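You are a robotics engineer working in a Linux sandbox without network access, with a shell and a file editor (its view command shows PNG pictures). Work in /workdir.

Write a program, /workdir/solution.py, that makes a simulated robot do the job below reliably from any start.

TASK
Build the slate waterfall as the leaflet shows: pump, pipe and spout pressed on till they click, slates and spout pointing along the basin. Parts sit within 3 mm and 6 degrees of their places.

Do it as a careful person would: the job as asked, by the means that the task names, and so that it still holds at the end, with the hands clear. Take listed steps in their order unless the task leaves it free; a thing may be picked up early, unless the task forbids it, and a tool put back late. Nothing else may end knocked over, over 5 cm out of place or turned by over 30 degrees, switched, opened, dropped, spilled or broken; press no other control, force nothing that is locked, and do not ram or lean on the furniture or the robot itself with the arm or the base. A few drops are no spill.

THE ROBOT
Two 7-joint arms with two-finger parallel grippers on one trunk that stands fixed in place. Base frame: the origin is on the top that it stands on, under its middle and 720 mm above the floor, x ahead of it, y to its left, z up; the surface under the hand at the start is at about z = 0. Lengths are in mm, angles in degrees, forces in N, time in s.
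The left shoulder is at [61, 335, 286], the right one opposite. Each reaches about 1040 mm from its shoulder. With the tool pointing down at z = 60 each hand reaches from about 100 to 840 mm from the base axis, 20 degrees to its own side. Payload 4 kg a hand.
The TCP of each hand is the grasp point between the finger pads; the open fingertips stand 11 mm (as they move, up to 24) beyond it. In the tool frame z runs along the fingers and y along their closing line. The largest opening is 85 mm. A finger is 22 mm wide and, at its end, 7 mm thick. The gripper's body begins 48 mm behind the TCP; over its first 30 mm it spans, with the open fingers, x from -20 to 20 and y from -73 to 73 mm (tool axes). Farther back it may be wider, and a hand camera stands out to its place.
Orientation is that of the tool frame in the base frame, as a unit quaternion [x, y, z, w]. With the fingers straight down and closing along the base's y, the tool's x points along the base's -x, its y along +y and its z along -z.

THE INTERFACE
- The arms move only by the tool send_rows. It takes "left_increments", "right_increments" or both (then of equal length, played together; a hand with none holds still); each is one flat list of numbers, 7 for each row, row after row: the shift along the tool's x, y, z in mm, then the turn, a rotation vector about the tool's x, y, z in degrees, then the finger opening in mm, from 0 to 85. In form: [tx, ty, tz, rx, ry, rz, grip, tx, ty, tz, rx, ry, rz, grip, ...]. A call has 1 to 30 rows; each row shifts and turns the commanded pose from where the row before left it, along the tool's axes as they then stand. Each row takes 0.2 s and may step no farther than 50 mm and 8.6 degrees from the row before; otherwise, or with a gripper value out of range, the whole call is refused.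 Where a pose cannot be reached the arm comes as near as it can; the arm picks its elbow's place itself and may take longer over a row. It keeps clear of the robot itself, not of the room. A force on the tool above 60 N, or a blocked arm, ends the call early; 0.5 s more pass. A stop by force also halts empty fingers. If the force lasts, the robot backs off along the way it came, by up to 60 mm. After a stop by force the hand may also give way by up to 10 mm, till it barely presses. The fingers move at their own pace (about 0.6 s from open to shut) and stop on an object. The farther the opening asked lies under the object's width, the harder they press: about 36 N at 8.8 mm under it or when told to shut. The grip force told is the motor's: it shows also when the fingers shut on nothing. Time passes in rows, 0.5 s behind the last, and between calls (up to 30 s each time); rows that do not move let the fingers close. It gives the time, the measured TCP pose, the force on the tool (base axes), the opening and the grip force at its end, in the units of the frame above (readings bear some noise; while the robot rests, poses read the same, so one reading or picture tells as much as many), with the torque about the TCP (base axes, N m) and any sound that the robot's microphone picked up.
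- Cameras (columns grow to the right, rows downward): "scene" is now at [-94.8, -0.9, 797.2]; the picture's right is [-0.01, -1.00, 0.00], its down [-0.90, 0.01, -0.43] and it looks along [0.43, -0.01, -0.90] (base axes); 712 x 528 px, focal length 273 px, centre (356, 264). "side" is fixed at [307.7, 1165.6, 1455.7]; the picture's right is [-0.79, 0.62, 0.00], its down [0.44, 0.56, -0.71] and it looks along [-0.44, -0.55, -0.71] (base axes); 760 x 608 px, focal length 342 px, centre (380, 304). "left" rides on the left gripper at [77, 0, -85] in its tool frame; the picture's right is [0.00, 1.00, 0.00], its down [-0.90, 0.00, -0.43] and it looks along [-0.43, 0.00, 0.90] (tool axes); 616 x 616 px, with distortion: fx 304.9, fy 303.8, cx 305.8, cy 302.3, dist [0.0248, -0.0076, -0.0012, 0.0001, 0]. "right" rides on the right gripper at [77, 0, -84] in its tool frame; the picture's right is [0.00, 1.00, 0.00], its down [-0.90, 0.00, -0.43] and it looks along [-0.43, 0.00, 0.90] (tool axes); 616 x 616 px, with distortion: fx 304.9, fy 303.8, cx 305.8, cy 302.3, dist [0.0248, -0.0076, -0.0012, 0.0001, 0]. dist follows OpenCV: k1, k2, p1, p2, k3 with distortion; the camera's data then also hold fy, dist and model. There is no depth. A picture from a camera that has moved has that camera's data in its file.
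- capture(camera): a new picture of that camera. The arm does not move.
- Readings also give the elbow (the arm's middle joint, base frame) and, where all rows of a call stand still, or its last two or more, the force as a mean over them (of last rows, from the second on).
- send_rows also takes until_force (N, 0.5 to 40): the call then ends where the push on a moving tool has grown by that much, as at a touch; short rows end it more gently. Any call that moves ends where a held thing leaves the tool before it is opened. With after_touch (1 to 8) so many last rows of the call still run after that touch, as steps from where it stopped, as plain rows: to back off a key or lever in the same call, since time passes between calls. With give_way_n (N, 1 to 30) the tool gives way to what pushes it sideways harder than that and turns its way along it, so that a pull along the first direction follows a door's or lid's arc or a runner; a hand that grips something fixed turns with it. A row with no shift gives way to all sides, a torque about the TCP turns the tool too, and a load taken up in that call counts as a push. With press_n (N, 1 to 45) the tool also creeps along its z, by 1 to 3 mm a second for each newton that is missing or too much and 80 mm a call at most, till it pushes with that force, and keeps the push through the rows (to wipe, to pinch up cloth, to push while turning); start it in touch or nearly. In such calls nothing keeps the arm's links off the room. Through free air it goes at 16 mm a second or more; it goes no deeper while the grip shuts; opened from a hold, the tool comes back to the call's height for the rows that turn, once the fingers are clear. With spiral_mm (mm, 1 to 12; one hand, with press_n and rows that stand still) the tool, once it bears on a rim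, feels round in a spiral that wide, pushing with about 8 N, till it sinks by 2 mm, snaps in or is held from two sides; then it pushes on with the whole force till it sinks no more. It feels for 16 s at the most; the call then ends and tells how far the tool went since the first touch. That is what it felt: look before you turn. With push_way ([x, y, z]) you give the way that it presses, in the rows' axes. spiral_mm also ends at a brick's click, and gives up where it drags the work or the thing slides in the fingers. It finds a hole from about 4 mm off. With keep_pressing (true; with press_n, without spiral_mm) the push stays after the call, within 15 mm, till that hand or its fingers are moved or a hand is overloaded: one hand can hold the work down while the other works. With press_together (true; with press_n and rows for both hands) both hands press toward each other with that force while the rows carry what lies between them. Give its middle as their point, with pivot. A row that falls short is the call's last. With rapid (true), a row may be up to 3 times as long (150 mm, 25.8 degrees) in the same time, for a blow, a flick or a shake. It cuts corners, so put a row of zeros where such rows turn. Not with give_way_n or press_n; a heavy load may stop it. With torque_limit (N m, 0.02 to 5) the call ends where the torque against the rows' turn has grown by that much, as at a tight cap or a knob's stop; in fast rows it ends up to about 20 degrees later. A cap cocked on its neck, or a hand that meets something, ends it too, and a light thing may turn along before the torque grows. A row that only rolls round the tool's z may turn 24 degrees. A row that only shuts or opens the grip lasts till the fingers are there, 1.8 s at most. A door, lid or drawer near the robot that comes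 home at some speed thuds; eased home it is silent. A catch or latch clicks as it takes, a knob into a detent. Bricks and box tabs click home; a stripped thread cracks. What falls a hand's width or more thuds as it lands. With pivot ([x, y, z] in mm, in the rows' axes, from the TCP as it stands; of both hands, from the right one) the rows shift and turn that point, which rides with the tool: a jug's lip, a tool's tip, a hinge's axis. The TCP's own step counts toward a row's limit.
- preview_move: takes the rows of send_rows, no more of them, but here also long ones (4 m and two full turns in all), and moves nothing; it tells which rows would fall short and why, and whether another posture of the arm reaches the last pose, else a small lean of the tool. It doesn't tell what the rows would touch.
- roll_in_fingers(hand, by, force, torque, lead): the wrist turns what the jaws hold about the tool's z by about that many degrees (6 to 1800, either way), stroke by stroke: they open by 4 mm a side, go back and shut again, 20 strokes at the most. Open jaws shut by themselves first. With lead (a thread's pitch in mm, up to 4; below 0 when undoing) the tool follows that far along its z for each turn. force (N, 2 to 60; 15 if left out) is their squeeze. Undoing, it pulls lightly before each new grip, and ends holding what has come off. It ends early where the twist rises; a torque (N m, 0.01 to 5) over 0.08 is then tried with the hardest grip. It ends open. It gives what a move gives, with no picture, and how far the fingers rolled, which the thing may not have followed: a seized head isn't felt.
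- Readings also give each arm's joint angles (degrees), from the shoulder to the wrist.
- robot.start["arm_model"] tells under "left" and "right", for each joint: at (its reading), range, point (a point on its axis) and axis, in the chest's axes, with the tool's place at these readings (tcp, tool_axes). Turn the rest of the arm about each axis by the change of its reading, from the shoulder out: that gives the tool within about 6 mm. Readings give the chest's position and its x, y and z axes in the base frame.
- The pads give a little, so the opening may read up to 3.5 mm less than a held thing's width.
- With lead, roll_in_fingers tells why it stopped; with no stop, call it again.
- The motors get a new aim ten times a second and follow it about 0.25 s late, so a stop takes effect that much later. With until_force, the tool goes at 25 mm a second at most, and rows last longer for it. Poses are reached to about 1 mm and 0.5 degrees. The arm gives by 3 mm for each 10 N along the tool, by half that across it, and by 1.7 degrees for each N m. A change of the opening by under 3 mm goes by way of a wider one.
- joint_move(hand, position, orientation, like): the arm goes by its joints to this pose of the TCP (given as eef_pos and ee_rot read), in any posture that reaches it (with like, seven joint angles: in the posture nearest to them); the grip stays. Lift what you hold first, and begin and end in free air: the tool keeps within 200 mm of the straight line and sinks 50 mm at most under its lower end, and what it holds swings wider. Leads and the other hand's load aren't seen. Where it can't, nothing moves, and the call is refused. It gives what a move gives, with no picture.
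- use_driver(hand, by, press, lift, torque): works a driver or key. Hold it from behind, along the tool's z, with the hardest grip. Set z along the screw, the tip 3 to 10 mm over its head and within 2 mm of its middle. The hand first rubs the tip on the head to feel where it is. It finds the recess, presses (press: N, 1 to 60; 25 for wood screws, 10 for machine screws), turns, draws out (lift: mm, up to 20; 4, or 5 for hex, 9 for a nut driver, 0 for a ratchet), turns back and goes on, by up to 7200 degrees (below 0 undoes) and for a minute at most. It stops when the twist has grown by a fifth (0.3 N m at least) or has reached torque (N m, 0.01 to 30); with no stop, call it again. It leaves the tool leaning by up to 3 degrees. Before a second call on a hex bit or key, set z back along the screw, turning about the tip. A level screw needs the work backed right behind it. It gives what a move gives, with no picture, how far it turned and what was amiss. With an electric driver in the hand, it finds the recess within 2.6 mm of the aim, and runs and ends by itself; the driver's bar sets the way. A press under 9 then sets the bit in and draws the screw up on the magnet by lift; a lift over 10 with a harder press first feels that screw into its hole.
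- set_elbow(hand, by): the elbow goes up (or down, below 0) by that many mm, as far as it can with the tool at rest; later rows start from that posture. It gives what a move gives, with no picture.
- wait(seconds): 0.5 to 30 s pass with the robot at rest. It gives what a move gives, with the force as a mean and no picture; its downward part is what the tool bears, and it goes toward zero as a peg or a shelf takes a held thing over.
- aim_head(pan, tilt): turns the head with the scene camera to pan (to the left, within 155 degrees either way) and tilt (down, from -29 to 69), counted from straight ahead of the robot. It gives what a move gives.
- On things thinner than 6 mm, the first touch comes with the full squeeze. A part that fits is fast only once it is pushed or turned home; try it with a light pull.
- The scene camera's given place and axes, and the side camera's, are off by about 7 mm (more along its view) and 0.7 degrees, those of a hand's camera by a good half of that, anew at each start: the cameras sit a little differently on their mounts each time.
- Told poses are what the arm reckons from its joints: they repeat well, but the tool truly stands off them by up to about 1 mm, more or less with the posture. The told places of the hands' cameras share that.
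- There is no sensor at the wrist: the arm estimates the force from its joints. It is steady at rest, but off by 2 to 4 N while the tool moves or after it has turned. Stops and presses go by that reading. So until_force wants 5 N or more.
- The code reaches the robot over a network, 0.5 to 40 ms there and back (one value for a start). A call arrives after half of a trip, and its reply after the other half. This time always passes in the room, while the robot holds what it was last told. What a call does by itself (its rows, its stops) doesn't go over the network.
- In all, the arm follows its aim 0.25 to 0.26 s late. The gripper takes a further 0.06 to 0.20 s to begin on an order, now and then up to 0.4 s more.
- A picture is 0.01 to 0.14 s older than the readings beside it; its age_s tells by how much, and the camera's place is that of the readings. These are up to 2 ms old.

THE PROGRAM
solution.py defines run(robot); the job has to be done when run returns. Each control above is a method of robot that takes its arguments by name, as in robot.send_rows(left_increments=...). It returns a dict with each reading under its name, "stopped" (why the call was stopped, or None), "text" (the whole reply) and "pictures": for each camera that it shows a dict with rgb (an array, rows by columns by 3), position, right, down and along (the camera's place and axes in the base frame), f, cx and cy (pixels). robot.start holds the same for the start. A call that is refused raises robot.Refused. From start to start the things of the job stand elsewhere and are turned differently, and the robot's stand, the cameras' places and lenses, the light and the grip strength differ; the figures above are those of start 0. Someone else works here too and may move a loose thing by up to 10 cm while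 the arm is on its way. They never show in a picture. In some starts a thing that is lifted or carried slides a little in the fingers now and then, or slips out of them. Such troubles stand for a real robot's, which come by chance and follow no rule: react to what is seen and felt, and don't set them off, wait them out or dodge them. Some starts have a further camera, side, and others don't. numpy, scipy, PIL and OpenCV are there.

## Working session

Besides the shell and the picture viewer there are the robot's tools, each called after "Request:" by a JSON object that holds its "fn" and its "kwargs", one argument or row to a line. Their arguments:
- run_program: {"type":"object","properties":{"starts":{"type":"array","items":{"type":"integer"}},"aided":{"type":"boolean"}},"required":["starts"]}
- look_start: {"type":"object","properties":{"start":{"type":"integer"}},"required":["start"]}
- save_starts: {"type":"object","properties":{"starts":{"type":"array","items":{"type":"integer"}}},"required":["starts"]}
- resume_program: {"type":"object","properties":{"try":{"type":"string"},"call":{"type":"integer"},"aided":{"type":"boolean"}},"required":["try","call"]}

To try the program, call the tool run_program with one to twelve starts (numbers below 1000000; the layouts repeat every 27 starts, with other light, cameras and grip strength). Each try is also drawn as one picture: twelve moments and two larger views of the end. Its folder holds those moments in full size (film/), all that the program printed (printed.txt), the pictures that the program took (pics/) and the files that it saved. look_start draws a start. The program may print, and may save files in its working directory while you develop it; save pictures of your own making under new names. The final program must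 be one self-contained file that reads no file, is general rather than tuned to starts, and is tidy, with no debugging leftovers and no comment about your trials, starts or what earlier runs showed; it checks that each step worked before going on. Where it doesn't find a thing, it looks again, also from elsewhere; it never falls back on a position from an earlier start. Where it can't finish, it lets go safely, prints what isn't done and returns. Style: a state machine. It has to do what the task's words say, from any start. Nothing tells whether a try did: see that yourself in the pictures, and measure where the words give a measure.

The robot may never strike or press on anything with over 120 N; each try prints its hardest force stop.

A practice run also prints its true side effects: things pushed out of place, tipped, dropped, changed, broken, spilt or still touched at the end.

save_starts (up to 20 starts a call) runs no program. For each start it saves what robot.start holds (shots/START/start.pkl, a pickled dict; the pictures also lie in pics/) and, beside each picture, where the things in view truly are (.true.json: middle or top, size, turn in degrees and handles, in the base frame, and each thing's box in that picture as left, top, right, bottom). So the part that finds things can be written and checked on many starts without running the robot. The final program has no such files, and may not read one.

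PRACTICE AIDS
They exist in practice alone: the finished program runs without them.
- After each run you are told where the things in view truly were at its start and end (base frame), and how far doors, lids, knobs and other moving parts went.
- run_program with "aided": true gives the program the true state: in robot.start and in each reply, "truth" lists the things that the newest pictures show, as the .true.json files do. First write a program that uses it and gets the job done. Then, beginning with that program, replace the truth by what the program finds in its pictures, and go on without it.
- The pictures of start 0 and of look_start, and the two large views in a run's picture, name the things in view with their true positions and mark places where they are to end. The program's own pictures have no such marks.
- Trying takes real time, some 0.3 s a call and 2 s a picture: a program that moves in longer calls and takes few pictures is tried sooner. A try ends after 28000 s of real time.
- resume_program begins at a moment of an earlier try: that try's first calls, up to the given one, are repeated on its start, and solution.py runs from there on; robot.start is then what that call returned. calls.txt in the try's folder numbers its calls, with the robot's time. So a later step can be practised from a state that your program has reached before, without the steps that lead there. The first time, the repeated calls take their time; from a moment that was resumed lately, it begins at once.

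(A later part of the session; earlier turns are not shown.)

```bash
cd /workdir; cat src/35_fit.py src/37_find.py
```

```text
# ---------------------------------------------------------------- fitting shapes to pictures

@dataclass
class Matches:
    """Edge points of a shape in one picture, each with the picture's edge nearest to it."""
    local: np.ndarray           # the points in the camera's frame
    slope: np.ndarray           # pixels that a point moves across its edge for each mm along the camera's axes
    offset: np.ndarray          # pixels from the point to the picture's edge
    quality: np.ndarray
    weight: np.ndarray

    def trust(self, tolerance):
        return self.weight * self.quality * np.clip(1 - (self.offset / tolerance) ** 2, 0, 1) ** 2

    def jacobian(self, frame):
        """Change of the points' places with a small twist of the shape in a frame (given in the camera's)."""
        slope, points = self.slope @ frame[:3, :3], carry(inverse(frame), self.local)
        return np.c_[slope, np.radians(np.cross(points, slope))]


@dataclass(order=True)
class Fit:
    score: float                # the share of the expected edges that the pictures show
    pose: np.ndarray = field(compare=False)


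MAYBE, LIKELY, SURE = 0.25, 0.42, 0.56  # scores of fits
FREE, LEVEL, STANDING = (30,) * 6, (30, 30, 30, 0.01, 0.01, 30), (40, 40, 0.01, 0.01, 0.01, 20)


def match_edges(shape, pose, view, reach, others=()):
    """Looks for the shape's edges within `reach` pixels of where the pose puts them."""
    relative = inverse(view.pose) @ pose
    index, outline = shape.seen_from(inverse(relative)[:3, 3])
    local = carry(relative, shape.points[index])
    colours = shape.colours[shape.solid_of[index]]
    keep = view.shows(view.pixels(local)) & (local[:, 2] > 25) & shape.sharp[index]
    for other, other_pose in others:
        into = inverse(other_pose) @ view.pose
        keep[keep] = ~other.hides(carry(into, local[keep]), into[:3, 3], 0.7)
    if keep.sum() < 3:
        return None
    index, outline, local, colours = index[keep], outline[keep], local[keep], colours[keep]
    pixels = view.pixels(local)
    motion = np.stack([view.pixels(local + 0.1 * axis) - pixels for axis in np.eye(3)], axis=-1) / 0.1
    along = np.einsum("nij,nj->ni", motion, shape.tangents[index] @ relative[:3, :3].T)
    across = unit(along[:, ::-1] * [1, -1])
    across *= np.sign(np.einsum("ni,nij,nj->n", across, motion, shape.outward[index] @ relative[:3, :3].T))[:, None]

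    steps = np.arange(-reach - 3, reach + 3.1, 0.5)
    spots = pixels[:, None] + steps[:, None] * across[:, None]
    profile = np.mean([sample(view.rgb, spots + side * unit(along)[:, None]) for side in (-1.2, 0, 1.2)], axis=0)
    change = ndimage.gaussian_filter1d(profile, 1.4, axis=1, order=1) * 2
    steep = length(change)
    contrast = length(change / (ndimage.uniform_filter1d(profile, 7, axis=1) + 20))
    quality = contrast ** 2 / (contrast ** 2 + 0.05 ** 2)
    share = np.zeros_like(steep)
    for colour in set(colours):
        share[colours == colour] = sample(view.share(colour), spots[colours == colour]) / 255
    inside, outside = np.roll(share, 4, axis=1), np.roll(share, -5, axis=1)
    own = np.clip(2.5 * np.maximum(inside, np.roll(share, 6, axis=1)), 0, 1)
    quality *= 0.35 + 0.65 * own
    merit = quality * np.sqrt(contrast) * (1 - 0.6 * outside * outline[:, None]) * np.exp(-(steps / reach) ** 2)
    merit *= (steep >= np.roll(steep, 1, axis=1)) & (steep > np.roll(steep, -1, axis=1)) & (np.abs(steps) <= reach)
    rows, best = np.arange(len(index)), merit.argmax(axis=1)
    before, peak, after = (steep[rows, best + k] for k in (-1, 0, 1))
    offset = steps[best] + 0.25 * np.clip((after - before) / np.maximum(2 * peak - before - after, 1e-6), -1, 1)
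    return Matches(local, np.einsum("ni,nij->nj", across, motion), offset, quality[rows, best] * (merit[rows, best] > 0),
                   shape.spans[index] * length(along))


def fit_edges(shape, pose, views, reaches=(6, 4, 3, 2, 2), others=(), frame=None, spread=FREE):
    """Moves the pose till the shape's edges lie on those of the pictures.

    It is held to the given pose by `spread`: mm along and degrees about the frame's axes.
    """
    frame = shift(*carry(pose, shape.middle)) if frame is None else frame
    expected = pose
    for reach in (*reaches, None):
        found = [(view, match_edges(shape, pose, view, reach or 2, others)) for view in views]
        found = [(view, matches) for view, matches in found if matches is not None]
        if reach is None or not found:
            extent = sum(matches.weight.sum() for _, matches in found)
            return Fit(float(sum(matches.trust(2.5).sum() for _, matches in found) / max(extent, 60)), pose)
        jacobian = np.vstack([matches.jacobian(inverse(view.pose) @ frame) for view, matches in found])
        offset = np.concatenate([matches.offset for _, matches in found])
        weight = np.concatenate([matches.weight * matches.quality for _, matches in found])
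        drift = inverse(frame) @ pose @ inverse(expected) @ frame
        step = robust_step(jacobian, offset, weight, reach, spread, np.r_[drift[:3, 3], turn_vector(drift)])
        pose = frame @ twist(step) @ inverse(frame) @ pose


def robust_step(jacobian, offset, weight, reach, spread, drift):
    """The step that best explains the offsets, with stray ones left out, and with a little swelling of all edges allowed."""
    jacobian, stiffness = np.c_[jacobian, np.ones(len(offset))], np.diag(np.r_[spread, 0.5] ** -2.0)
    step, pull = np.zeros(7), stiffness @ np.r_[drift, 0]
    for scale in np.geomspace(reach, max(0.5, reach / 5), 5):
        trust = 0.015 * weight / (1 + ((offset - jacobian @ step) / scale) ** 2) ** 1.5
        step = np.linalg.solve(jacobian.T * trust @ jacobian + stiffness, jacobian.T @ (trust * offset) - pull)
    return step[:6]


def evidence(shape, pose, rival, view, others):
    """How many pixels of edge the picture shows where the pose puts them and the rival pose does not."""
    matches = match_edges(shape, pose, view, 2, others)
    if matches is None:
        return 0.0
    apart = carry(inverse(view.pose) @ rival @ inverse(pose) @ view.pose, matches.local) - matches.local
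    return matches.trust(2.5)[np.abs(np.sum(matches.slope * apart, axis=1)) > 2.5].sum()


def likely_drops(shape, pose, view, others, drops):
    """The two drops below the pose at which the picture shows the shape's edges best."""
    found = [match_edges(shape, shift(z=-drop) @ pose, view, 4, others) for drop in drops]
    merit = np.array([-np.inf if matches is None else np.sum(matches.trust(5) - 0.3 * matches.weight) for matches in found])
    peaks = merit == ndimage.maximum_filter(merit, 3)
    return drops[peaks][np.argsort(-merit[peaks])[:2]]


def fit_held(part, hold, tool, view, others, touched):
    """How the part sits between the fingers (in the tool frame), given how it sat when last seen or when taken.

    At any time it may slide down or roll. If it touched something it may have slid up, and a part threaded on the pipe may have tipped.
    """
    def fit_from(pose, reaches, spread):
        return fit_edges(shape, pose, [view], reaches, others, pads, spread)

    def better(old, new):
        for_new, for_old = (evidence(shape, a.pose, b.pose, view, others) for a, b in ((new, old), (old, new)))
        return new if for_new > 1.5 * for_old + 20 and new.score > old.score else old

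    shape, pads, before = part.shape, tool @ shift(z=12), tool @ hold.pose
    if hold.score == 1:
        best = fit_from(before, (9, 6, 4, 3, 2), (1.5, 1.5, 1.5, 0.7, 0.7, 2))
    else:
        best = fit_from(before, (3, 2), (0.3, 0.3, 0.3, 0.2, 0.2, 0.4))
    drops = likely_drops(shape, before, view, others, np.arange(-24 if touched else 0, 45, 2))
    best = better(best, max(fit_from(shift(z=-drop) @ before, (8, 5, 3, 2), (3, 0.7, 4, 0.6, 0.8, 1.5)) for drop in drops))
    if (touched and part.threads) or best.score < LIKELY:
        starts = [pads @ turn(Y_AXIS, angle) @ inverse(pads) @ shift(z=rise) @ best.pose
                  for angle in (-14, -7, 0, 7, 14) for rise in (0, 5)]
        best = better(best, max(fit_from(pose, (12, 8, 6, 4, 3, 2), (6, 0.5, 8, 1.5, 8, 1.5)) for pose in starts))
    if part.rolls:
        waist = (0, 0, shape.middle[2])
        starts = [best.pose @ about(waist, turn(Z_AXIS, angle) @ turn(Y_AXIS, nod)) for angle in range(-15, 16, 5) for nod in (0, 6)]
        best = better(best, max(fit_edges(shape, pose, [view], (6, 4, 3, 2), others, pose @ shift(*waist), (1, 1, 1, 0.5, 3, 5))
                                for pose in starts))
    return Fit(best.score, inverse(tool) @ best.pose)


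def align_mount(mount, shape, views, poses):
    """Sets the mount so that the poses at which single views show a level shape agree. Gives that pose and the misfit."""
    points = shape.points[shape.sharp][::5]
    seen = [view.project(carry(pose, points)) for view, pose in zip(views, poses)]
    shown = [view.shows(pixels) for view, pixels in zip(views, seen)]

    def misfit(unknowns):
        mount.error = twist(unknowns[4:])
        moved = carry(levelled(poses[0]) @ shift(*unknowns[:3]) @ turn(Z_AXIS, unknowns[3]), points)
        offsets = [(view.project(moved) - pixels)[mask].ravel() / np.sqrt(mask.sum())
                   for view, pixels, mask in zip(views, seen, shown)]
        return np.concatenate([*offsets, unknowns[4:] / [15, 15, 30, 2, 2, 2]])

    unknowns = least_squares(misfit, np.zeros(10)).x
    return levelled(poses[0]) @ shift(*unknowns[:3]) @ turn(Z_AXIS, unknowns[3]), length(misfit(unknowns)) / len(views) ** 0.5


# ---------------------------------------------------------------- finding things

GROUND_STEP = 5
UNSEEN = 0.35                   # what a hidden piece of an outline counts for, between a wrong one (0) and a right one (1)
UPRIGHT_TURNS = spins(36)
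ANY_TURNS = tuple(spin @ swing(up, Z_AXIS) for up in sphere_points(40) for spin in spins(10))


def find_board(view):
    """The board's pose, but for a half turn, from a picture of the whole bench; and how plainly it shows."""
    step, half = 5.0, 170
    origin = view.on_level(view.centre, 0)[0]
    xs, ys = np.meshgrid(*[np.arange(-half, half + 1) * step] * 2)
    pixels = view.project(origin + np.stack([xs, ys, 0 * xs], axis=-1))
    light = cv2.GaussianBlur(sample(view.log_colours() @ np.float32([0, 2.5, -1.5]), pixels), (0, 0), 1.3)
    light[~view.shows(pixels)] = np.nan
    best = 0.0, None
    for angle in np.arange(-90, 90, 1.5):
        turned = cv2.warpAffine(light, cv2.getRotationMatrix2D((half, half), angle, 1), light.shape, borderValue=np.nan)
        slopes = np.nan_to_num(np.gradient(turned))
        squares = slopes * slopes
        along_y, along_x = np.tanh(slopes / 0.08) * (squares / (squares.sum(axis=0) + 1e-6)) ** 2
        for level in range(-170, 171, 10):
            scale = view.eye[2] / (view.eye[2] - level)
            a, b = (round(size * scale / step) for size in BOARD[1][:2])
            sides, ends = cv2.blur(along_y, (2 * a + 1, 1))[:, a:-a], cv2.blur(along_x, (1, 2 * b + 1))[b:-b]
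            scores = (sides[:-2 * b] - sides[2 * b:]) / 3 + (ends[:, :-2 * a] - ends[:, 2 * a:]) / 6
            _, score, _, (column, row) = cv2.minMaxLoc(scores)
            if score > best[0]:
                middle = origin + carry(turn(Z_AXIS, angle), step * np.array([column + a - half, row + b - half, 0]))
                best = score, shift(*(view.eye + (middle - view.eye) / scale)) @ turn(Z_AXIS, angle)
    return best[1], best[0]


def find_rim(views, around):
    """The pose near the given one at which the pictures best show the basin's rim."""
    step, half = 2, 130
    xs, ys = np.meshgrid(*[np.arange(-half, half + 1) * step] * 2)
    pattern = np.full((81, 111), -0.5, np.float32)
    pattern[4:-4, 4:-4], pattern[7:-7, 7:-7] = 1, 0
    fits = []
    for turned in (around @ turn(Z_AXIS, angle) for angle in range(-60, 61, 2)):
        points = carry(turned, np.stack([xs, ys, 0 * xs + RIM], axis=-1))
        share = np.mean([sample(view.share("basin"), view.project(points)) for view in views], axis=0, dtype=np.float32)
        _, score, _, corner = cv2.minMaxLoc(cv2.matchTemplate(share, pattern, cv2.TM_CCORR))
        fits.append(Fit(score, turned @ shift(*step * (np.add(corner, (55, 40)) - half))))
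    return max(fits).pose


def board_colour(views, board):
    """How the pictures render the bare board: the yellower half of its top, with stray colours left out."""
    spots = carry(board, np.array(grid(range(-400, 341, 10), range(-120, 121, 10), (0,), 0))[:, :3])
    logs = []
    for view in views:
        pixels = view.project(spots)
        logs.append(sample(view.log_colours(), pixels[None])[0][view.shows(pixels)])
    logs = np.vstack(logs)
    tones = (logs @ TO_TONES)[:, :2]
    chosen = tones.sum(axis=1) >= np.median(tones.sum(axis=1))
    for _ in range(3):
        distance = length(tones - np.median(tones[chosen], axis=0))
        chosen = distance <= max(0.07, distance.min())
    return np.median(logs[chosen], axis=0)


def likely_spots(shape, views, ground):
    """The points over the ground (a grid) where the pictures show a patch of the shape's colour and size, the best first."""
    colour = "leaf" if "leaf" in shape.colours else shape.colours[0]
    points = ground + Z_AXIS * min(np.ptp(shape.corners[:, 2]) / 2, 40)
    total, weight = 0.0, 1e-7
    for view in views:
        pixels = view.project(points)
        nearness = view.shows(pixels) / length(points - view.eye) ** 2
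        total += nearness * sample(view.share(colour), pixels) / 255
        weight += nearness
    size = np.median(np.ptp(shape.corners, axis=0)) / GROUND_STEP
    patch = ndimage.white_tophat(total / weight, int(2.5 * size))
    patch = ndimage.gaussian_filter(patch, size / 3) - 0.7 * ndimage.gaussian_filter(patch, size)
    peaks = (patch == ndimage.maximum_filter(patch, int(size) + 7)) & (patch > 0.03)
    return points[peaks][np.argsort(-patch[peaks])]


class Silhouettes:
    """Compares many poses of a shape at once with the patches of its colours in the pictures."""

    def __init__(self, shape, views):
        self.shape, self.views, self.maps = shape, views, []
        colours, self.layers = np.unique(shape.colours, return_inverse=True)
        self.centres = np.array([corners.mean(axis=0) for corners, _ in shape.solids])
        for view in views:
            maps = np.array([cv2.GaussianBlur(np.minimum(view.share(colour) / np.float32(190), 1), (0, 0), 1.0)
                             for colour in colours])
            maps[:, view.blocked > 0] = maps[:, [0, -1]] = maps[:, :, [0, -1]] = np.nan
            self.maps.append(maps)

    def outline(self, view, poses):
        eyes = np.einsum("nji,nj->ni", poses[:, :3, :3], view.eye - poses[:, :3, 3])
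        sights = ((eyes - self.shape.middle) @ SIGHT_LINES.T).argmax(axis=1)
        return [table[sights] for table in self.shape.outlines]

    @staticmethod
    def pixels(view, poses, points):
        """Rows and columns of points given in the shape's frame, a set of them for each pose."""
        relative = inverse(view.pose) @ poses
        local = points.reshape(len(poses), -1, 3) @ relative[:, :3, :3].transpose(0, 2, 1) + relative[:, None, :3, 3]
        pixels = view.pixels(local.reshape(points.shape)).round().astype(int)
        return pixels[..., 1].clip(0, view.height - 1), pixels[..., 0].clip(0, view.width - 1)

    def score(self, poses):
        """How well the shape's colours fill its outline, and nothing beyond it."""
        total = np.zeros(len(poses))
        for view, maps in zip(self.views, self.maps):
            points, across, solids = self.outline(view, poses)
            probes = np.stack([points - 2 * across, (points + self.centres[solids]) / 2, points + 3 * across], axis=1)
            shares = maps[(self.layers[solids][:, None], *self.pixels(view, poses, probes))]
            total += np.nan_to_num([0.5, 0.5, -1] @ shares, nan=UNSEEN).mean(axis=1)
        return total / len(self.views)

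    def improve(self, poses, reach, ground, level):
        """Draws the outlines toward the borders of the patches within reach (mm), and the shape toward the ground."""
        steps, lever = np.linspace(-reach, reach, 8), self.shape.radius
        stiffness = np.tile(np.diag([0.3, 0.3, 0.3, 1e9 if level else 0.3, 1e9 if level else 0.3, 0.3]), (len(poses), 1, 1))
        up = np.c_[poses[:, 2, :3], np.zeros((len(poses), 3))][..., None]
        lowest = (poses[:, 2, :3] @ self.shape.corners.T).min(axis=1) + poses[:, 2, 3]
        stiffness += 0.5 * up @ up.transpose(0, 2, 1)
        pull = 0.5 * up * (ground - lowest)[:, None, None]
        for view, maps in zip(self.views, self.maps):
            points, across, solids = self.outline(view, poses)
            probes = points[:, :, None] + steps[:, None] * across[:, :, None]
            shares = maps[(self.layers[solids][..., None], *self.pixels(view, poses, probes))]
            drops = np.nan_to_num(-np.diff(shares)).clip(0, 1) ** 2
            jacobian = np.concatenate([across, np.cross(points - self.shape.middle, across) / lever], axis=2)
            stiffness += jacobian.transpose(0, 2, 1) @ (jacobian * drops.sum(axis=2, keepdims=True))
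            pull += jacobian.transpose(0, 2, 1) @ (drops @ (steps[1:] + steps[:-1])[:, None] / 2)
        step = np.linalg.solve(stiffness, pull)[..., 0]
        return poses @ placed(Rotation.from_rotvec(step[:, 3:] / lever).as_matrix(), self.shape.middle,
                              self.shape.middle + step[:, :3])


def placed(rotations, point, targets):
    """Poses with these rotations that put the point at the targets."""
    poses = np.tile(np.eye(4), (len(rotations), 1, 1))
    poses[:, :3, :3], poses[:, :3, 3] = rotations, targets - rotations @ point
    return poses


def search_poses(silhouettes, spot, floor, level):
    """Likely poses of a shape that shows at the spot and rests at the floor's height, the best first."""
    shape, eye = silhouettes.shape, silhouettes.views[0].eye
    rotations = np.array(UPRIGHT_TURNS if level else UPRIGHT_TURNS + ANY_TURNS)[:, :3, :3]
    heights = floor + (rotations[:, 2] @ (shape.middle - shape.corners).T).max(axis=1)
    poses = placed(rotations, shape.middle, eye + (spot - eye) * (heights[:, None] - eye[2]) / (spot[2] - eye[2]))
    for reach, survivors in zip(np.geomspace(10 + shape.radius / 4, 4, 9), (400, 150, 90, 60, 40, 30, 30, 30, 30)):
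        poses = silhouettes.improve(poses, reach, floor, level)
        poses = poses[np.argsort(-silhouettes.score(poses))[:survivors]]
    return poses[silhouettes.score(poses) > UNSEEN + 0.03]


def clearest(views, spot, radius):
    """The three pictures, at most, that show the room around the spot best."""
    shown = np.array([view.shows(view.project(spot + 0.7 * radius * SIGHT_LINES)).mean() for view in views])
    merit = (shown > 0.4) * shown ** 3 / [length(view.eye - spot) for view in views]
    return [views[i] for i in np.argsort(-merit)[:3] if merit[i] > 0.4 * merit.max()]


def identify(part, views, spot, floor, others=(), plausible=lambda pose: 1.0):
    """The best fit of the part near the spot; its score also tells how well the part's colours fill it."""
    def fit_from(pose):
        fit = fit_edges(shape, pose, views, (8, 6, 4, 3, 2), others, spread=LEVEL if tilt(pose) < 0.1 else FREE)
        fit.score *= np.sqrt(np.clip(silhouettes.score(fit.pose[None])[0], 0, 1)) * plausible(fit.pose)
        return fit

    shape, nothing = part.shape, Fit(0.0, shift(*spot))
    views = clearest(views, spot, shape.radius)
    if not views:
        return nothing
    silhouettes = Silhouettes(shape, views)
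    distinct = list(search_poses(silhouettes, spot, floor, True)[:1])
    for pose in () if part.fitted else search_poses(silhouettes, spot, floor, False):
        if all(part.misplacement(pose, other)[1] > 12 for other in distinct):
            distinct.append(pose)
    best = max(map(fit_from, distinct[:4]), default=nothing)
    if best.score < 0.2:
        return best
    flips = [turn(Z_AXIS, 180), turn(X_AXIS, 180), turn(Y_AXIS, 180), turn(X_AXIS, 90)][:1 if part.fitted else 4]
    best = max(best, *(fit_from(best.pose @ about(shape.middle, flip)) for flip in flips))
    if not part.fitted and tilt(best.pose) < 15:
        level = levelled(best.pose, shape.middle)
        best = max(best, fit_from(level), fit_from(level @ turn(X_AXIS, 0.2)))
    return best


def find_basin_spot(basin, views, board):
    """The point over the board at which the pictures most likely show the basin, or None."""
    xs, ys = np.meshgrid(np.arange(-400, 401, GROUND_STEP), np.arange(-300, 191, GROUND_STEP))
    spots = likely_spots(basin.shape, views, carry(board, np.stack([xs, ys, 0 * xs], axis=-1)))
    return next(iter(spots[(np.abs(carry(inverse(board), spots)[:, :2]) < (340, 100)).all(axis=1)]), None)


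def sight_basin(basin, views, board):
    """The best fit of the basin in any one of the pictures. The board may be higher or lower than it seemed."""
    best = Fit(0.0, None)
    for level in (shift(z=rise) @ board for rise in (0, 35, -35, 70, -70)):
        if best.score < SURE and (spot := find_basin_spot(basin, views, level)) is not None:
            best = max(best, *(identify(basin, [view], spot, level[2, 3]) for view in views))
    return best


def calibrate(mount, basin, views, board):
    """Sets the mount from pictures of the basin from several sides. Gives the basin's pose, or None if they disagree."""
    mount.error, mount.calibrated = np.eye(4), False
    best = sight_basin(basin, views, board)
    if best.score < LIKELY:
        return None
    fits = [max(fit_edges(basin.shape, best.pose @ shift(*step), [view], (14, 9, 6, 4, 3, 2), spread=LEVEL)
                for step in ring(7, 0, sides=4)) for view in views]
    for _ in range(3):
        good = [(view, fit.pose) for view, fit in zip(views, fits) if fit.score > max(LIKELY, 0.75 * max(fits).score)]
        if len(good) < 3:
            return None
        pose, misfit = align_mount(mount, basin.shape, *zip(*good))
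        fits = [fit_edges(basin.shape, pose, [view], (3, 2, 2), spread=(30, 30, 30, 1, 1, 30)) for view in views]
    mount.calibrated = len(good) > 3 and misfit < 0.8
    for view in views:
        view.cover()
    return pose if mount.calibrated else None
```

```bash
cd /workdir; cat src/40_kin.py src/50_arm.py
```

```text
# ---------------------------------------------------------------- kinematics and clearance

class Chain:
    """The kinematics of one arm; every method works on many postures at once."""

    def __init__(self, model, chest):
        self.at = np.array(model["at"], float)
        self.low, self.high = np.array(model["range"], float).T + [[3.0], [-3.0]]
        self.points = carry(chest, model["point"])
        self.axes = unit(np.array(model["axis"]) @ chest[:3, :3].T)
        self.cross = np.array([np.cross(np.eye(3), axis) for axis in self.axes])
        self.tool = shift(*carry(chest, model["tcp"]))
        axes = chest[:3, :3] @ np.array(model["tool_axes"]).T
        self.tool[:3, :3] = Rotation.from_matrix(axes).as_matrix()
        self.shoulder = self.points[1]

    def forward(self, joints):
        """Tool poses, joint points and joint axes."""
        angles = np.radians(np.atleast_2d(joints) - self.at)
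        count = len(angles)
        rotation, offset = np.tile(np.eye(3), (count, 1, 1)), np.zeros((count, 3))
        points, axes = np.empty((count, 7, 3)), np.empty((count, 7, 3))
        for i, cross in enumerate(self.cross):
            points[:, i] = rotation @ self.points[i] + offset
            axes[:, i] = rotation @ self.axes[i]
            angle = angles[:, i, None, None]
            rotation = rotation @ (np.eye(3) + np.sin(angle) * cross + (1 - np.cos(angle)) * (cross @ cross))
            offset = points[:, i] - rotation @ self.points[i]
        tools = np.tile(np.eye(4), (count, 1, 1))
        tools[:, :3, :3], tools[:, :3, 3] = rotation, offset
        return tools @ self.tool, points, axes

    def places(self, joints):
        return self.forward(joints)[0][:, :3, 3]

    def solve(self, targets, seeds, elbow_turn=None, rounds=30):
        """Joint angles for the target poses, and which of them were reached."""
        targets, joints = np.asarray(targets), np.array(seeds, float)
        lever = 300.0
        for round_ in range(rounds + 1):
            tools, points, axes = self.forward(joints)
            miss = Rotation.from_matrix(targets[:, :3, :3] @ tools[:, :3, :3].transpose(0, 2, 1)).as_rotvec()
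            error = np.c_[(targets[:, :3, 3] - tools[:, :3, 3]) / lever, miss]
            size = length(error)
            if round_ == rounds or (elbow_turn is None and size.max() < 1e-4):
                return joints, size < 2e-3
            columns = np.concatenate([np.cross(axes, tools[:, None, :3, 3] - points) / lever, axes], axis=2)
            pull = np.zeros_like(joints)
            if elbow_turn is not None:
                pull[:, 2] = np.radians(np.clip(elbow_turn - joints[:, 2], -15, 15)) * (round_ < rounds - 5)
            error = error * np.minimum(1, 0.6 / np.maximum(size, 1e-9))[:, None]
            error -= np.einsum("njk,nj->nk", columns, pull)
            damping = (1e-4 + 0.03 * np.minimum(size, 1))[:, None, None] * np.eye(6)
            step = columns @ np.linalg.solve(columns.transpose(0, 2, 1) @ columns + damping, error[..., None])
            joints = np.clip(joints + np.degrees(step[..., 0] + pull), self.low, self.high)

    def postures(self, targets, elbow_turn=0.0, bend=60.0):
        """Elbow-up postures for the target poses, and which of them were reached."""
        targets = np.asarray(targets)
        seeds = np.tile([0.0, 25.0, elbow_turn, 100.0, 0.0, bend, 0.0], (len(targets), 1))
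        wrist = targets[:, :3, 3] - targets[:, :3, 2] * length(self.points[5] - self.tool[:3, 3]) - self.shoulder
        seeds[:, 0] = np.degrees(np.arctan2(wrist[:, 1], wrist[:, 0])) * np.sign(self.axes[0, 2])
        tools, _, axes = self.forward(seeds)
        rest = Rotation.from_matrix(targets[:, :3, :3] @ tools[:, :3, :3].transpose(0, 2, 1)).as_quat()
        seeds[:, 6] = wrap(2 * np.degrees(np.arctan2(np.sum(rest[:, :3] * axes[:, 6], axis=1), rest[:, 3])))
        return self.solve(targets, np.clip(seeds, self.low, self.high), elbow_turn)


class Boxes:
    """Obstacles, each a pose with its lowest and highest corner, and perhaps a padding all round."""

    def __init__(self, boxes):
        self.into = np.float32([inverse(pose @ shift(*(np.add(low, high) / 2))) for pose, low, high, *_ in boxes])
        self.half = np.float32([np.subtract(high, low) / 2 for _, low, high, *_ in boxes])
        self.padding = np.float32([sum(box[3:]) for box in boxes])

    def distances(self, points, which):
        into = self.into[which]
        x, y, z = (np.abs(into[:, :3, :3] @ points.T + into[:, :3, 3:]) - self.half[which, :, None]).swapaxes(0, 1)
        outside = np.sqrt(np.maximum(x, 0) ** 2 + np.maximum(y, 0) ** 2 + np.maximum(z, 0) ** 2)
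        return outside + np.minimum(np.maximum(np.maximum(x, y), z), 0) - self.padding[which, None]

    def clearance(self, centres, radii, ample=40.0):
        """For each set of balls (sets x balls x 3), the least distance to any box, if that is less than ample."""
        sets = centres.reshape(-1, *centres.shape[-2:]).astype(np.float32)
        middles = (sets.min(axis=1) + sets.max(axis=1)) / 2
        bounds = (length(sets - middles[:, None]) + radii).max(axis=1)
        near = self.distances(middles, slice(None)) < bounds + ample
        least = np.full(len(sets), float(ample))
        for box in np.flatnonzero(near.any(axis=1)):
            distances = self.distances(sets[near[box]].reshape(-1, 3), [box]).reshape(-1, sets.shape[1])
            least[near[box]] = np.minimum(least[near[box]], (distances - radii).min(axis=1))
        return least.reshape(centres.shape[:-2])


def top_of(boxes, points):
    """The height of the highest of the upright boxes under or over each point."""
    top = np.full(points.shape[:-1], -1000.0)
    for pose, low, high in boxes:
        local = carry(inverse(pose), points)[..., :2]
        within = np.all((local >= low[:2]) & (local <= high[:2]), axis=-1)
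        top[within] = np.maximum(top[within], pose[2, 3] + high[2])
    return top


def fingertip(opening):
    """How far the fingertips stand beyond the grasp point."""
    return float(np.sqrt(57.15 ** 2 - (opening / 2 - 5.3) ** 2) - 32.4)


@cache
def hand_balls(opening):
    """Balls (x, y, z, radius) that fill the gripper and its camera, in the tool frame."""
    tip, inner = fingertip(opening), opening / 2
    finger = (grid((-9, -4.5, 0, 4.5, 9), (inner + 1.5, inner + 6), (tip - 1.5,), 1.5)
              + grid((-7.3, 0, 7.3), (inner + 3.7,), tip - np.arange(6, 36, 7), 3.7)
              + grid((-3.5, 3.5), (inner + 9,), tip - np.arange(12, 40, 8), 4.5))
    for y, z in np.linspace((inner + 12, tip - 47), (16, -80), 4):
        finger += grid((-11, 0, 11), (y,), (z,), 8.5)
    for y, z in np.linspace((inner + 24, tip - 52), (56 + opening / 10, -63 - 0.29 * opening), 4):
        finger += grid((-6, 6), (y,), (z,), 8.5)
    finger = np.array(finger + grid((0,), (40,), (-82,), 14))
    body = (grid((-8, 8), (-10, 10), (-59, -76), 12) + grid((-22, 22), (-18, 18), (-97,), 15)
            + grid((0,), (0,), (-118, -140), 40) + grid((-45,), (-8, 8), (-96, -112), 16)
            + grid((53,), (0,), (-110,), 17) + grid((81,), (-8, 8), (-99,), 19) + grid((58,), (-26, 0, 26), (-155,), 27))
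    return np.vstack([finger, finger * [1, -1, 1, 1], body])


def hand_solids(opening):
    """The corners of the convex pieces of the gripper that its own camera sees, in the tool frame."""
    tip, inner = fingertip(opening), opening / 2
    knuckle = block(-19, 19, inner + 3, inner + 33, tip - 58, tip - 42)
    finger = [block(-11, 11, inner, inner + 8, tip - 38, tip), block(-8, 8, inner + 2, inner + 14, tip - 45, tip - 6),
              np.vstack([knuckle, block(-14, 14, inner + 2, inner + 20, tip - 45, tip - 37), block(-20, 20, 6, 75, -85, -75)])]
    return finger + [piece * [1, -1, 1] for piece in finger] + [np.vstack([oblong(-15, 15, -22, 22, -48), oblong(-32, 32, -35, 35, -84)])]


def placed_balls(poses, balls):
    poses = np.asarray(poses)
    return balls[:, :3] @ poses[:, :3, :3].transpose(0, 2, 1) + poses[:, None, :3, 3], balls[:, 3]


def arm_balls(points, axes):
    """Centres and radii of balls that fill the links between the given joints."""
    centres, radii = [], []
    for a, b, shares, radius in ((1, 3, np.linspace(0.2, 0.88, 6), 54), (3, 5, np.linspace(0.17, 0.85, 5), 52),
                                 (5, 6, np.linspace(0.25, 1, 4), 42)):
        centres += [points[:, a] + share * (points[:, b] - points[:, a]) for share in shares]
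        radii += [radius] * len(shares)
    for joint, offset, radius in ((3, 30, 56), (5, 20, 45)):
        centres += [points[:, joint] + side * offset * axes[:, joint] for side in (-1, 1)]
        radii += [radius] * 2
    return np.stack(centres, axis=1), np.array(radii, float)


def beam(start, end, radius):
    """The obstacle made of all that is within the radius of the line from start to end."""
    return shift(*start) @ swing(Z_AXIS, end - start + 1e-6), (0, 0, 0), (0, 0, length(end - start)), radius


# ---------------------------------------------------------------- moving an arm

class Setback(Exception):
    """A step did not work out; the state machine takes stock and tries again."""


class Arm:
    """One arm: its readings, straight moves, planned moves and pictures."""

    def __init__(self, name, robot, readings):
        self.name, self.robot, self.readings = name, robot, readings
        chest = shift(*readings["chest position"])
        chest[:3, :3] = np.array(readings["chest axes"]).T
        self.chain = Chain(readings["arm_model"][name], chest)
        self.mount = Mount()
        self.camera = inverse(self.pose) @ View(readings["pictures"][name], self.mount).told
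        self.aim = self.pose        # the pose that it was last told to take
        self.rest = self.joints     # the posture that it waits in while the other arm works
        self.refusals = []          # the postures halfway along the moves that the robot would not make
        self.clicks = 0             # the joints that were heard to snap shut, less those that came apart
        self.opening = 85.0
        self.load = None            # the part in the fingers
        self.hold = None            # its fit in the tool frame
        self.held_width = 0.0

    def reading(self, key):
        return np.array(self.readings[f"{self.name}_{key}"], float)

    @property
    def pose(self):
        pose = shift(*self.reading("eef_pos"))
        pose[:3, :3] = Rotation.from_quat(self.reading("ee_rot")).as_matrix()
        return pose

    @property
    def joints(self):
        return self.reading("joint angles")

    @property
    def width(self):
        return float(self.reading("width"))

    @property
    def resting(self):
        return max(gap(*self.chain.forward([self.joints, self.rest])[0])) < 15

    def balls(self):
        """Balls that fill the hand and what it holds."""
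        if self.load is None:
            return hand_balls(self.opening)
        load = self.load.balls()
        return np.vstack([hand_balls(self.width), np.c_[carry(self.hold.pose, load[:, :3]), load[:, 3]]])

    def column(self, margin=0):
        shoulder = self.chain.shoulder
        return [beam(shoulder * [1, 1, 0], shoulder, 49 + margin), beam(shoulder, shoulder, 72 + margin)]

    def body(self):
        """The arm at rest, as an obstacle for the other one."""
        tools, points, _ = self.chain.forward(self.rest)
        links = [beam(points[0, a], points[0, b], radius) for a, b, radius in ((1, 3, 60), (3, 3, 85), (3, 5, 60), (5, 6, 60))]
        return self.column(12) + links + [(tools[0], (-60, -80, -180), (105, 80, 25))]

    def waiting_posture(self, swing_out, reach, height):
        """The posture with the hand down, that far from the shoulder and swung outward by that angle."""
        x, y, _ = self.chain.shoulder
        pose = shift(x, y, height) @ turn(Z_AXIS, np.sign(y) * swing_out) @ shift(reach) @ turn(Z_AXIS, 180) @ TOOL_DOWN
        return self.chain.postures([pose])[0][0]

    @cached_property
    def ring_road(self):
        return np.array([self.waiting_posture(angle, reach, height) for angle in range(-75, 76, 25)
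                         for reach, height in ((230, 230), (260, 310), (370, 215))])

    def solids(self):
        """The corners of convex pieces that hide from another camera what the arm hides."""
        tools, points, _ = self.chain.forward(self.joints)
        joints = [self.chain.shoulder * [1, 1, 0], *points[0, [1, 3, 5]], carry(tools[0], (0, 0, -110))]
        links = [np.vstack([a + 52 * SIGHT_LINES, b + 52 * SIGHT_LINES]) for a, b in zip(joints, joints[1:])]
        return links + [carry(tools[0], piece) for piece in (*hand_solids(self.width), block(30, 100, -50, 50, -180, -85))]

    def picture(self):
        """A picture from the hand, whose camera is taken to ride exactly with the tool."""
        view = View(self.robot.capture(camera=self.name)["pictures"][self.name], self.mount)
        view.told[:3, 3] = self.pose[:3, 3] - view.told[:3, :3] @ inverse(self.camera)[:3, 3]
        view.cover([carry(self.pose, piece) for piece in hand_solids(self.width)])
        return view

    def note(self, reply):
        self.readings.update(reply)
        if reply["stopped"] or max(gap(self.aim, self.pose)) > 8:
            self.aim = self.pose
        for line in reply["text"].splitlines():
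            if line.startswith("heard:"):
                self.clicks += len(re.findall("snap|click", line)) - line.count("pop")
        if self.load is not None:
            self.load.pose = self.pose @ self.hold.pose
            if self.width < self.held_width - 7:
                part, self.load = self.load, None
                self.set_fingers(self.held_width + RELEASE)
                raise Setback(f"the {part.name} slipped out of the fingers")
        return reply

    def holding_at(self, pose):
        """The tool's pose that puts the load at the given one."""
        return pose @ inverse(self.hold.pose)

    def play(self, steps, **options):
        """Moves the aim by the steps, each a pose in the tool frame, till something stops the arm."""
        for first in range(0, len(steps), 30):
            rows = []
            for step in steps[first:first + 30]:
                rows += [*step[:3, 3].tolist(), *turn_vector(step).tolist(), self.opening]
                self.aim = self.aim @ step
            reply = self.note(self.robot.send_rows(**{f"{self.name}_increments": rows}, **options))
            if reply["stopped"]:
                break
        return reply

    def slide(self, target, pace=25.0, **options):
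        """Moves in a straight line, by `pace` mm a row at the most."""
        distance, angle = gap(self.aim, target)
        count = int(max(distance / pace, angle / 6)) + 1
        poses = [between(self.aim, target, i / count) for i in range(count + 1)]
        return self.play([inverse(a) @ b for a, b in zip(poses, poses[1:])], **options)

    def draw_in(self, reach):
        """Moves the hand level toward the shoulder, till it is within that reach of it or has come 100 mm."""
        outward = (self.pose[:3, 3] - self.chain.shoulder) * [1, 1, 0]
        self.slide(shift(*-unit(outward) * np.clip(length(outward) - reach, 0, 100)) @ self.pose)
        self.rest = self.joints

    def raise_elbow(self):
        self.note(self.robot.set_elbow(hand=self.name, by=300))

    def push_down(self, force):
        self.play([np.eye(4)] * 3, press_n=force, push_way=(-self.pose[2, :3]).tolist())
        self.aim = self.pose

    def set_fingers(self, opening):
        self.opening = float(np.clip(opening, 0, 85))
        return self.play([np.eye(4)])

    def swing_to(self, joints):
        tool = self.chain.forward(joints)[0][0]
        reply = self.robot.joint_move(hand=self.name, position=tool[:3, 3].tolist(), like=joints.tolist(),
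                                      orientation=Rotation.from_matrix(tool[:3, :3]).as_quat().tolist())
        self.aim = tool
        return self.note(reply)


class Space:
    """What one arm has to keep clear of, and the postures and routes that do so."""

    def __init__(self, arm, boxes):
        self.arm, self.chain = arm, arm.chain
        self.for_links, self.for_hand = Boxes(boxes), Boxes(boxes + arm.column())

    def hand_room(self, tools, balls):
        return self.for_hand.clearance(*placed_balls(tools, balls))

    def track_room(self, tracks, balls):
        """The hand's least clearance along each track, from whose last pose but one the search goes outward."""
        room = np.full(len(tracks), np.inf)
        for tools in np.roll(tracks.swapaxes(0, 1), 2, axis=0):
            open_ = room > -3
            room[open_] = np.minimum(room[open_], self.hand_room(tools[open_], balls))
        return room

    def link_room(self, joints, balls):
        """Clearance of the links from the surroundings, and of the hand from its own upper arm."""
        tools, points, axes = self.chain.forward(joints)
        centres, radii = placed_balls(tools, balls)
        shoulder, upper = points[:, None, 1], points[:, None, 3] - points[:, None, 1]
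        share = np.clip(np.sum((centres - shoulder) * upper, axis=2) / np.sum(upper * upper, axis=2), 0, 1)
        own = (length(centres - shoulder - share[..., None] * upper) - radii - 75).min(axis=1)
        return np.minimum(self.for_links.clearance(*arm_balls(points, axes)), own)

    def room(self, joints, balls):
        return np.minimum(self.hand_room(self.chain.forward(joints)[0], balls), self.link_room(joints, balls))

    def reach(self, tracks, balls):
        """For each track of tool poses: the posture to begin it in, and the strain of following it."""
        tracks = np.asarray(tracks)
        first, strain = np.zeros((len(tracks), 7)), np.full(len(tracks), np.inf)
        for elbow_turn, bend in ((0, 60), (0, -40), (35, 60), (-35, 60)):
            open_ = np.flatnonzero(np.isinf(strain))
            if not len(open_):
                break
            joints, good = self.chain.postures(tracks[open_, 0], elbow_turn, bend)
            first[open_], worst = joints, np.zeros(len(open_))
            for k in range(tracks.shape[1]):
                before = joints
                joints, reached = self.chain.solve(tracks[open_, k], before, rounds=10)
                room = self.link_room(joints, balls)
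                slack = np.minimum(joints - self.chain.low, self.chain.high - joints).min(axis=1)
                good &= reached & (room > 4) & (np.abs(joints - before).max(axis=1) < 40) & (joints[:, 3] > 14)
                worst = np.maximum(worst, np.clip(1 - slack / 8, 0, 1) + np.clip(1 - room / 20, 0, 1)
                                   + np.clip(2 - joints[:, 3] / 20, 0, 2) + np.clip(1 - np.abs(joints[:, 5]) / 15, 0, 1))
            strain[open_[good]] = worst[good] + abs(elbow_turn) / 70
        return first, strain

    def route(self, goal, balls, margin=14.0):
        """The postures to pass through on the way to the goal, or None."""
        start = self.arm.joints
        end_room = np.minimum(self.room([start, goal], balls) - 1.5, margin)
        end_points = self.chain.places([start, goal])

        def clear(joints):
            needed = (end_room + 0.15 * length(self.chain.places(joints)[:, None] - end_points)).min(axis=1)
            return self.room(joints, balls) >= np.minimum(needed, margin)

        def passable(a, b):
            joints = np.linspace(a, b, int(np.abs(b - a) @ [12, 12, 9, 9, 5, 6, 2] / 25) + 3)
            refused = any(np.abs(joints - middle).max(axis=1).min() < 10 for middle in self.arm.refusals)
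            return not refused and clear(joints[1::8]).all() and clear(joints).all()

        if passable(start, goal):
            return self.legs(start, goal)
        nodes = self.waypoints(start, goal)
        nodes = np.vstack([start, goal, nodes[clear(nodes)]])
        points = self.chain.places(nodes)
        costs = np.abs(nodes[:, None] - nodes).max(axis=2) + length(points[:, None] - points) / 8 + 25
        passed = set()
        for failures in range(600):
            previous = dijkstra(costs, indices=1, return_predecessors=True)[1]
            if previous[0] < 0:
                break
            path = [0]
            while path[-1] != 1:
                path.append(previous[path[-1]])
            for a, b in itertools.pairwise(path):
                if (a, b) not in passed and not passable(nodes[a], nodes[b]):
                    # Legs that run close beside a barred one are tried later.
                    near_a, near_b = (np.exp(-(length(points - points[end]) / 90) ** 2) for end in (a, b))
                    costs += (4 + failures / 4) * (np.outer(near_a, near_b) + np.outer(near_b, near_a))
                    costs[a, b] = costs[b, a] = np.inf
                    break
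                passed.add((a, b))
            else:
                return [posture for a, b in itertools.pairwise(path) for posture in self.legs(nodes[a], nodes[b])]
        return None

    def legs(self, a, b):
        """Splits a move of the joints till the tool keeps near the straight line in each piece."""
        points = self.chain.places(np.linspace(a, b, 15))
        stray = length(points - np.linspace(points[0], points[-1], 15)).max()
        if stray < 150 and points[:, 2].min() > points[[0, -1], 2].min() - 35:
            return [b]
        return self.legs(a, (a + b) / 2) + self.legs((a + b) / 2, b)

    def waypoints(self, start, goal):
        """Postures above the ends and along the way between them, and some close around the shoulder."""
        seeds, targets = [], []
        for share in (0, 0.25, 0.5, 0.75, 1):
            joints = start + share * (goal - start)
            tool = self.chain.forward(joints)[0][0]
            sideways = [(0, 0), (70, 0), (-70, 0), (0, 70), (0, -70), (-150, 0)]
            moved = [shift(x, y, rise) @ tool for rise in (-40, 0, 35, 75, 120, 170) for x, y in sideways]
            targets += moved + [tool @ shift(z=-back) for back in (40, 100)]
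            seeds += [joints] * (len(targets) - len(seeds))
        around = self.arm.ring_road.copy()
        around[:, 6] = (start[6] + goal[6]) / 2
        return np.vstack([self.chain.solve(targets, seeds, rounds=12)[0], around])
```

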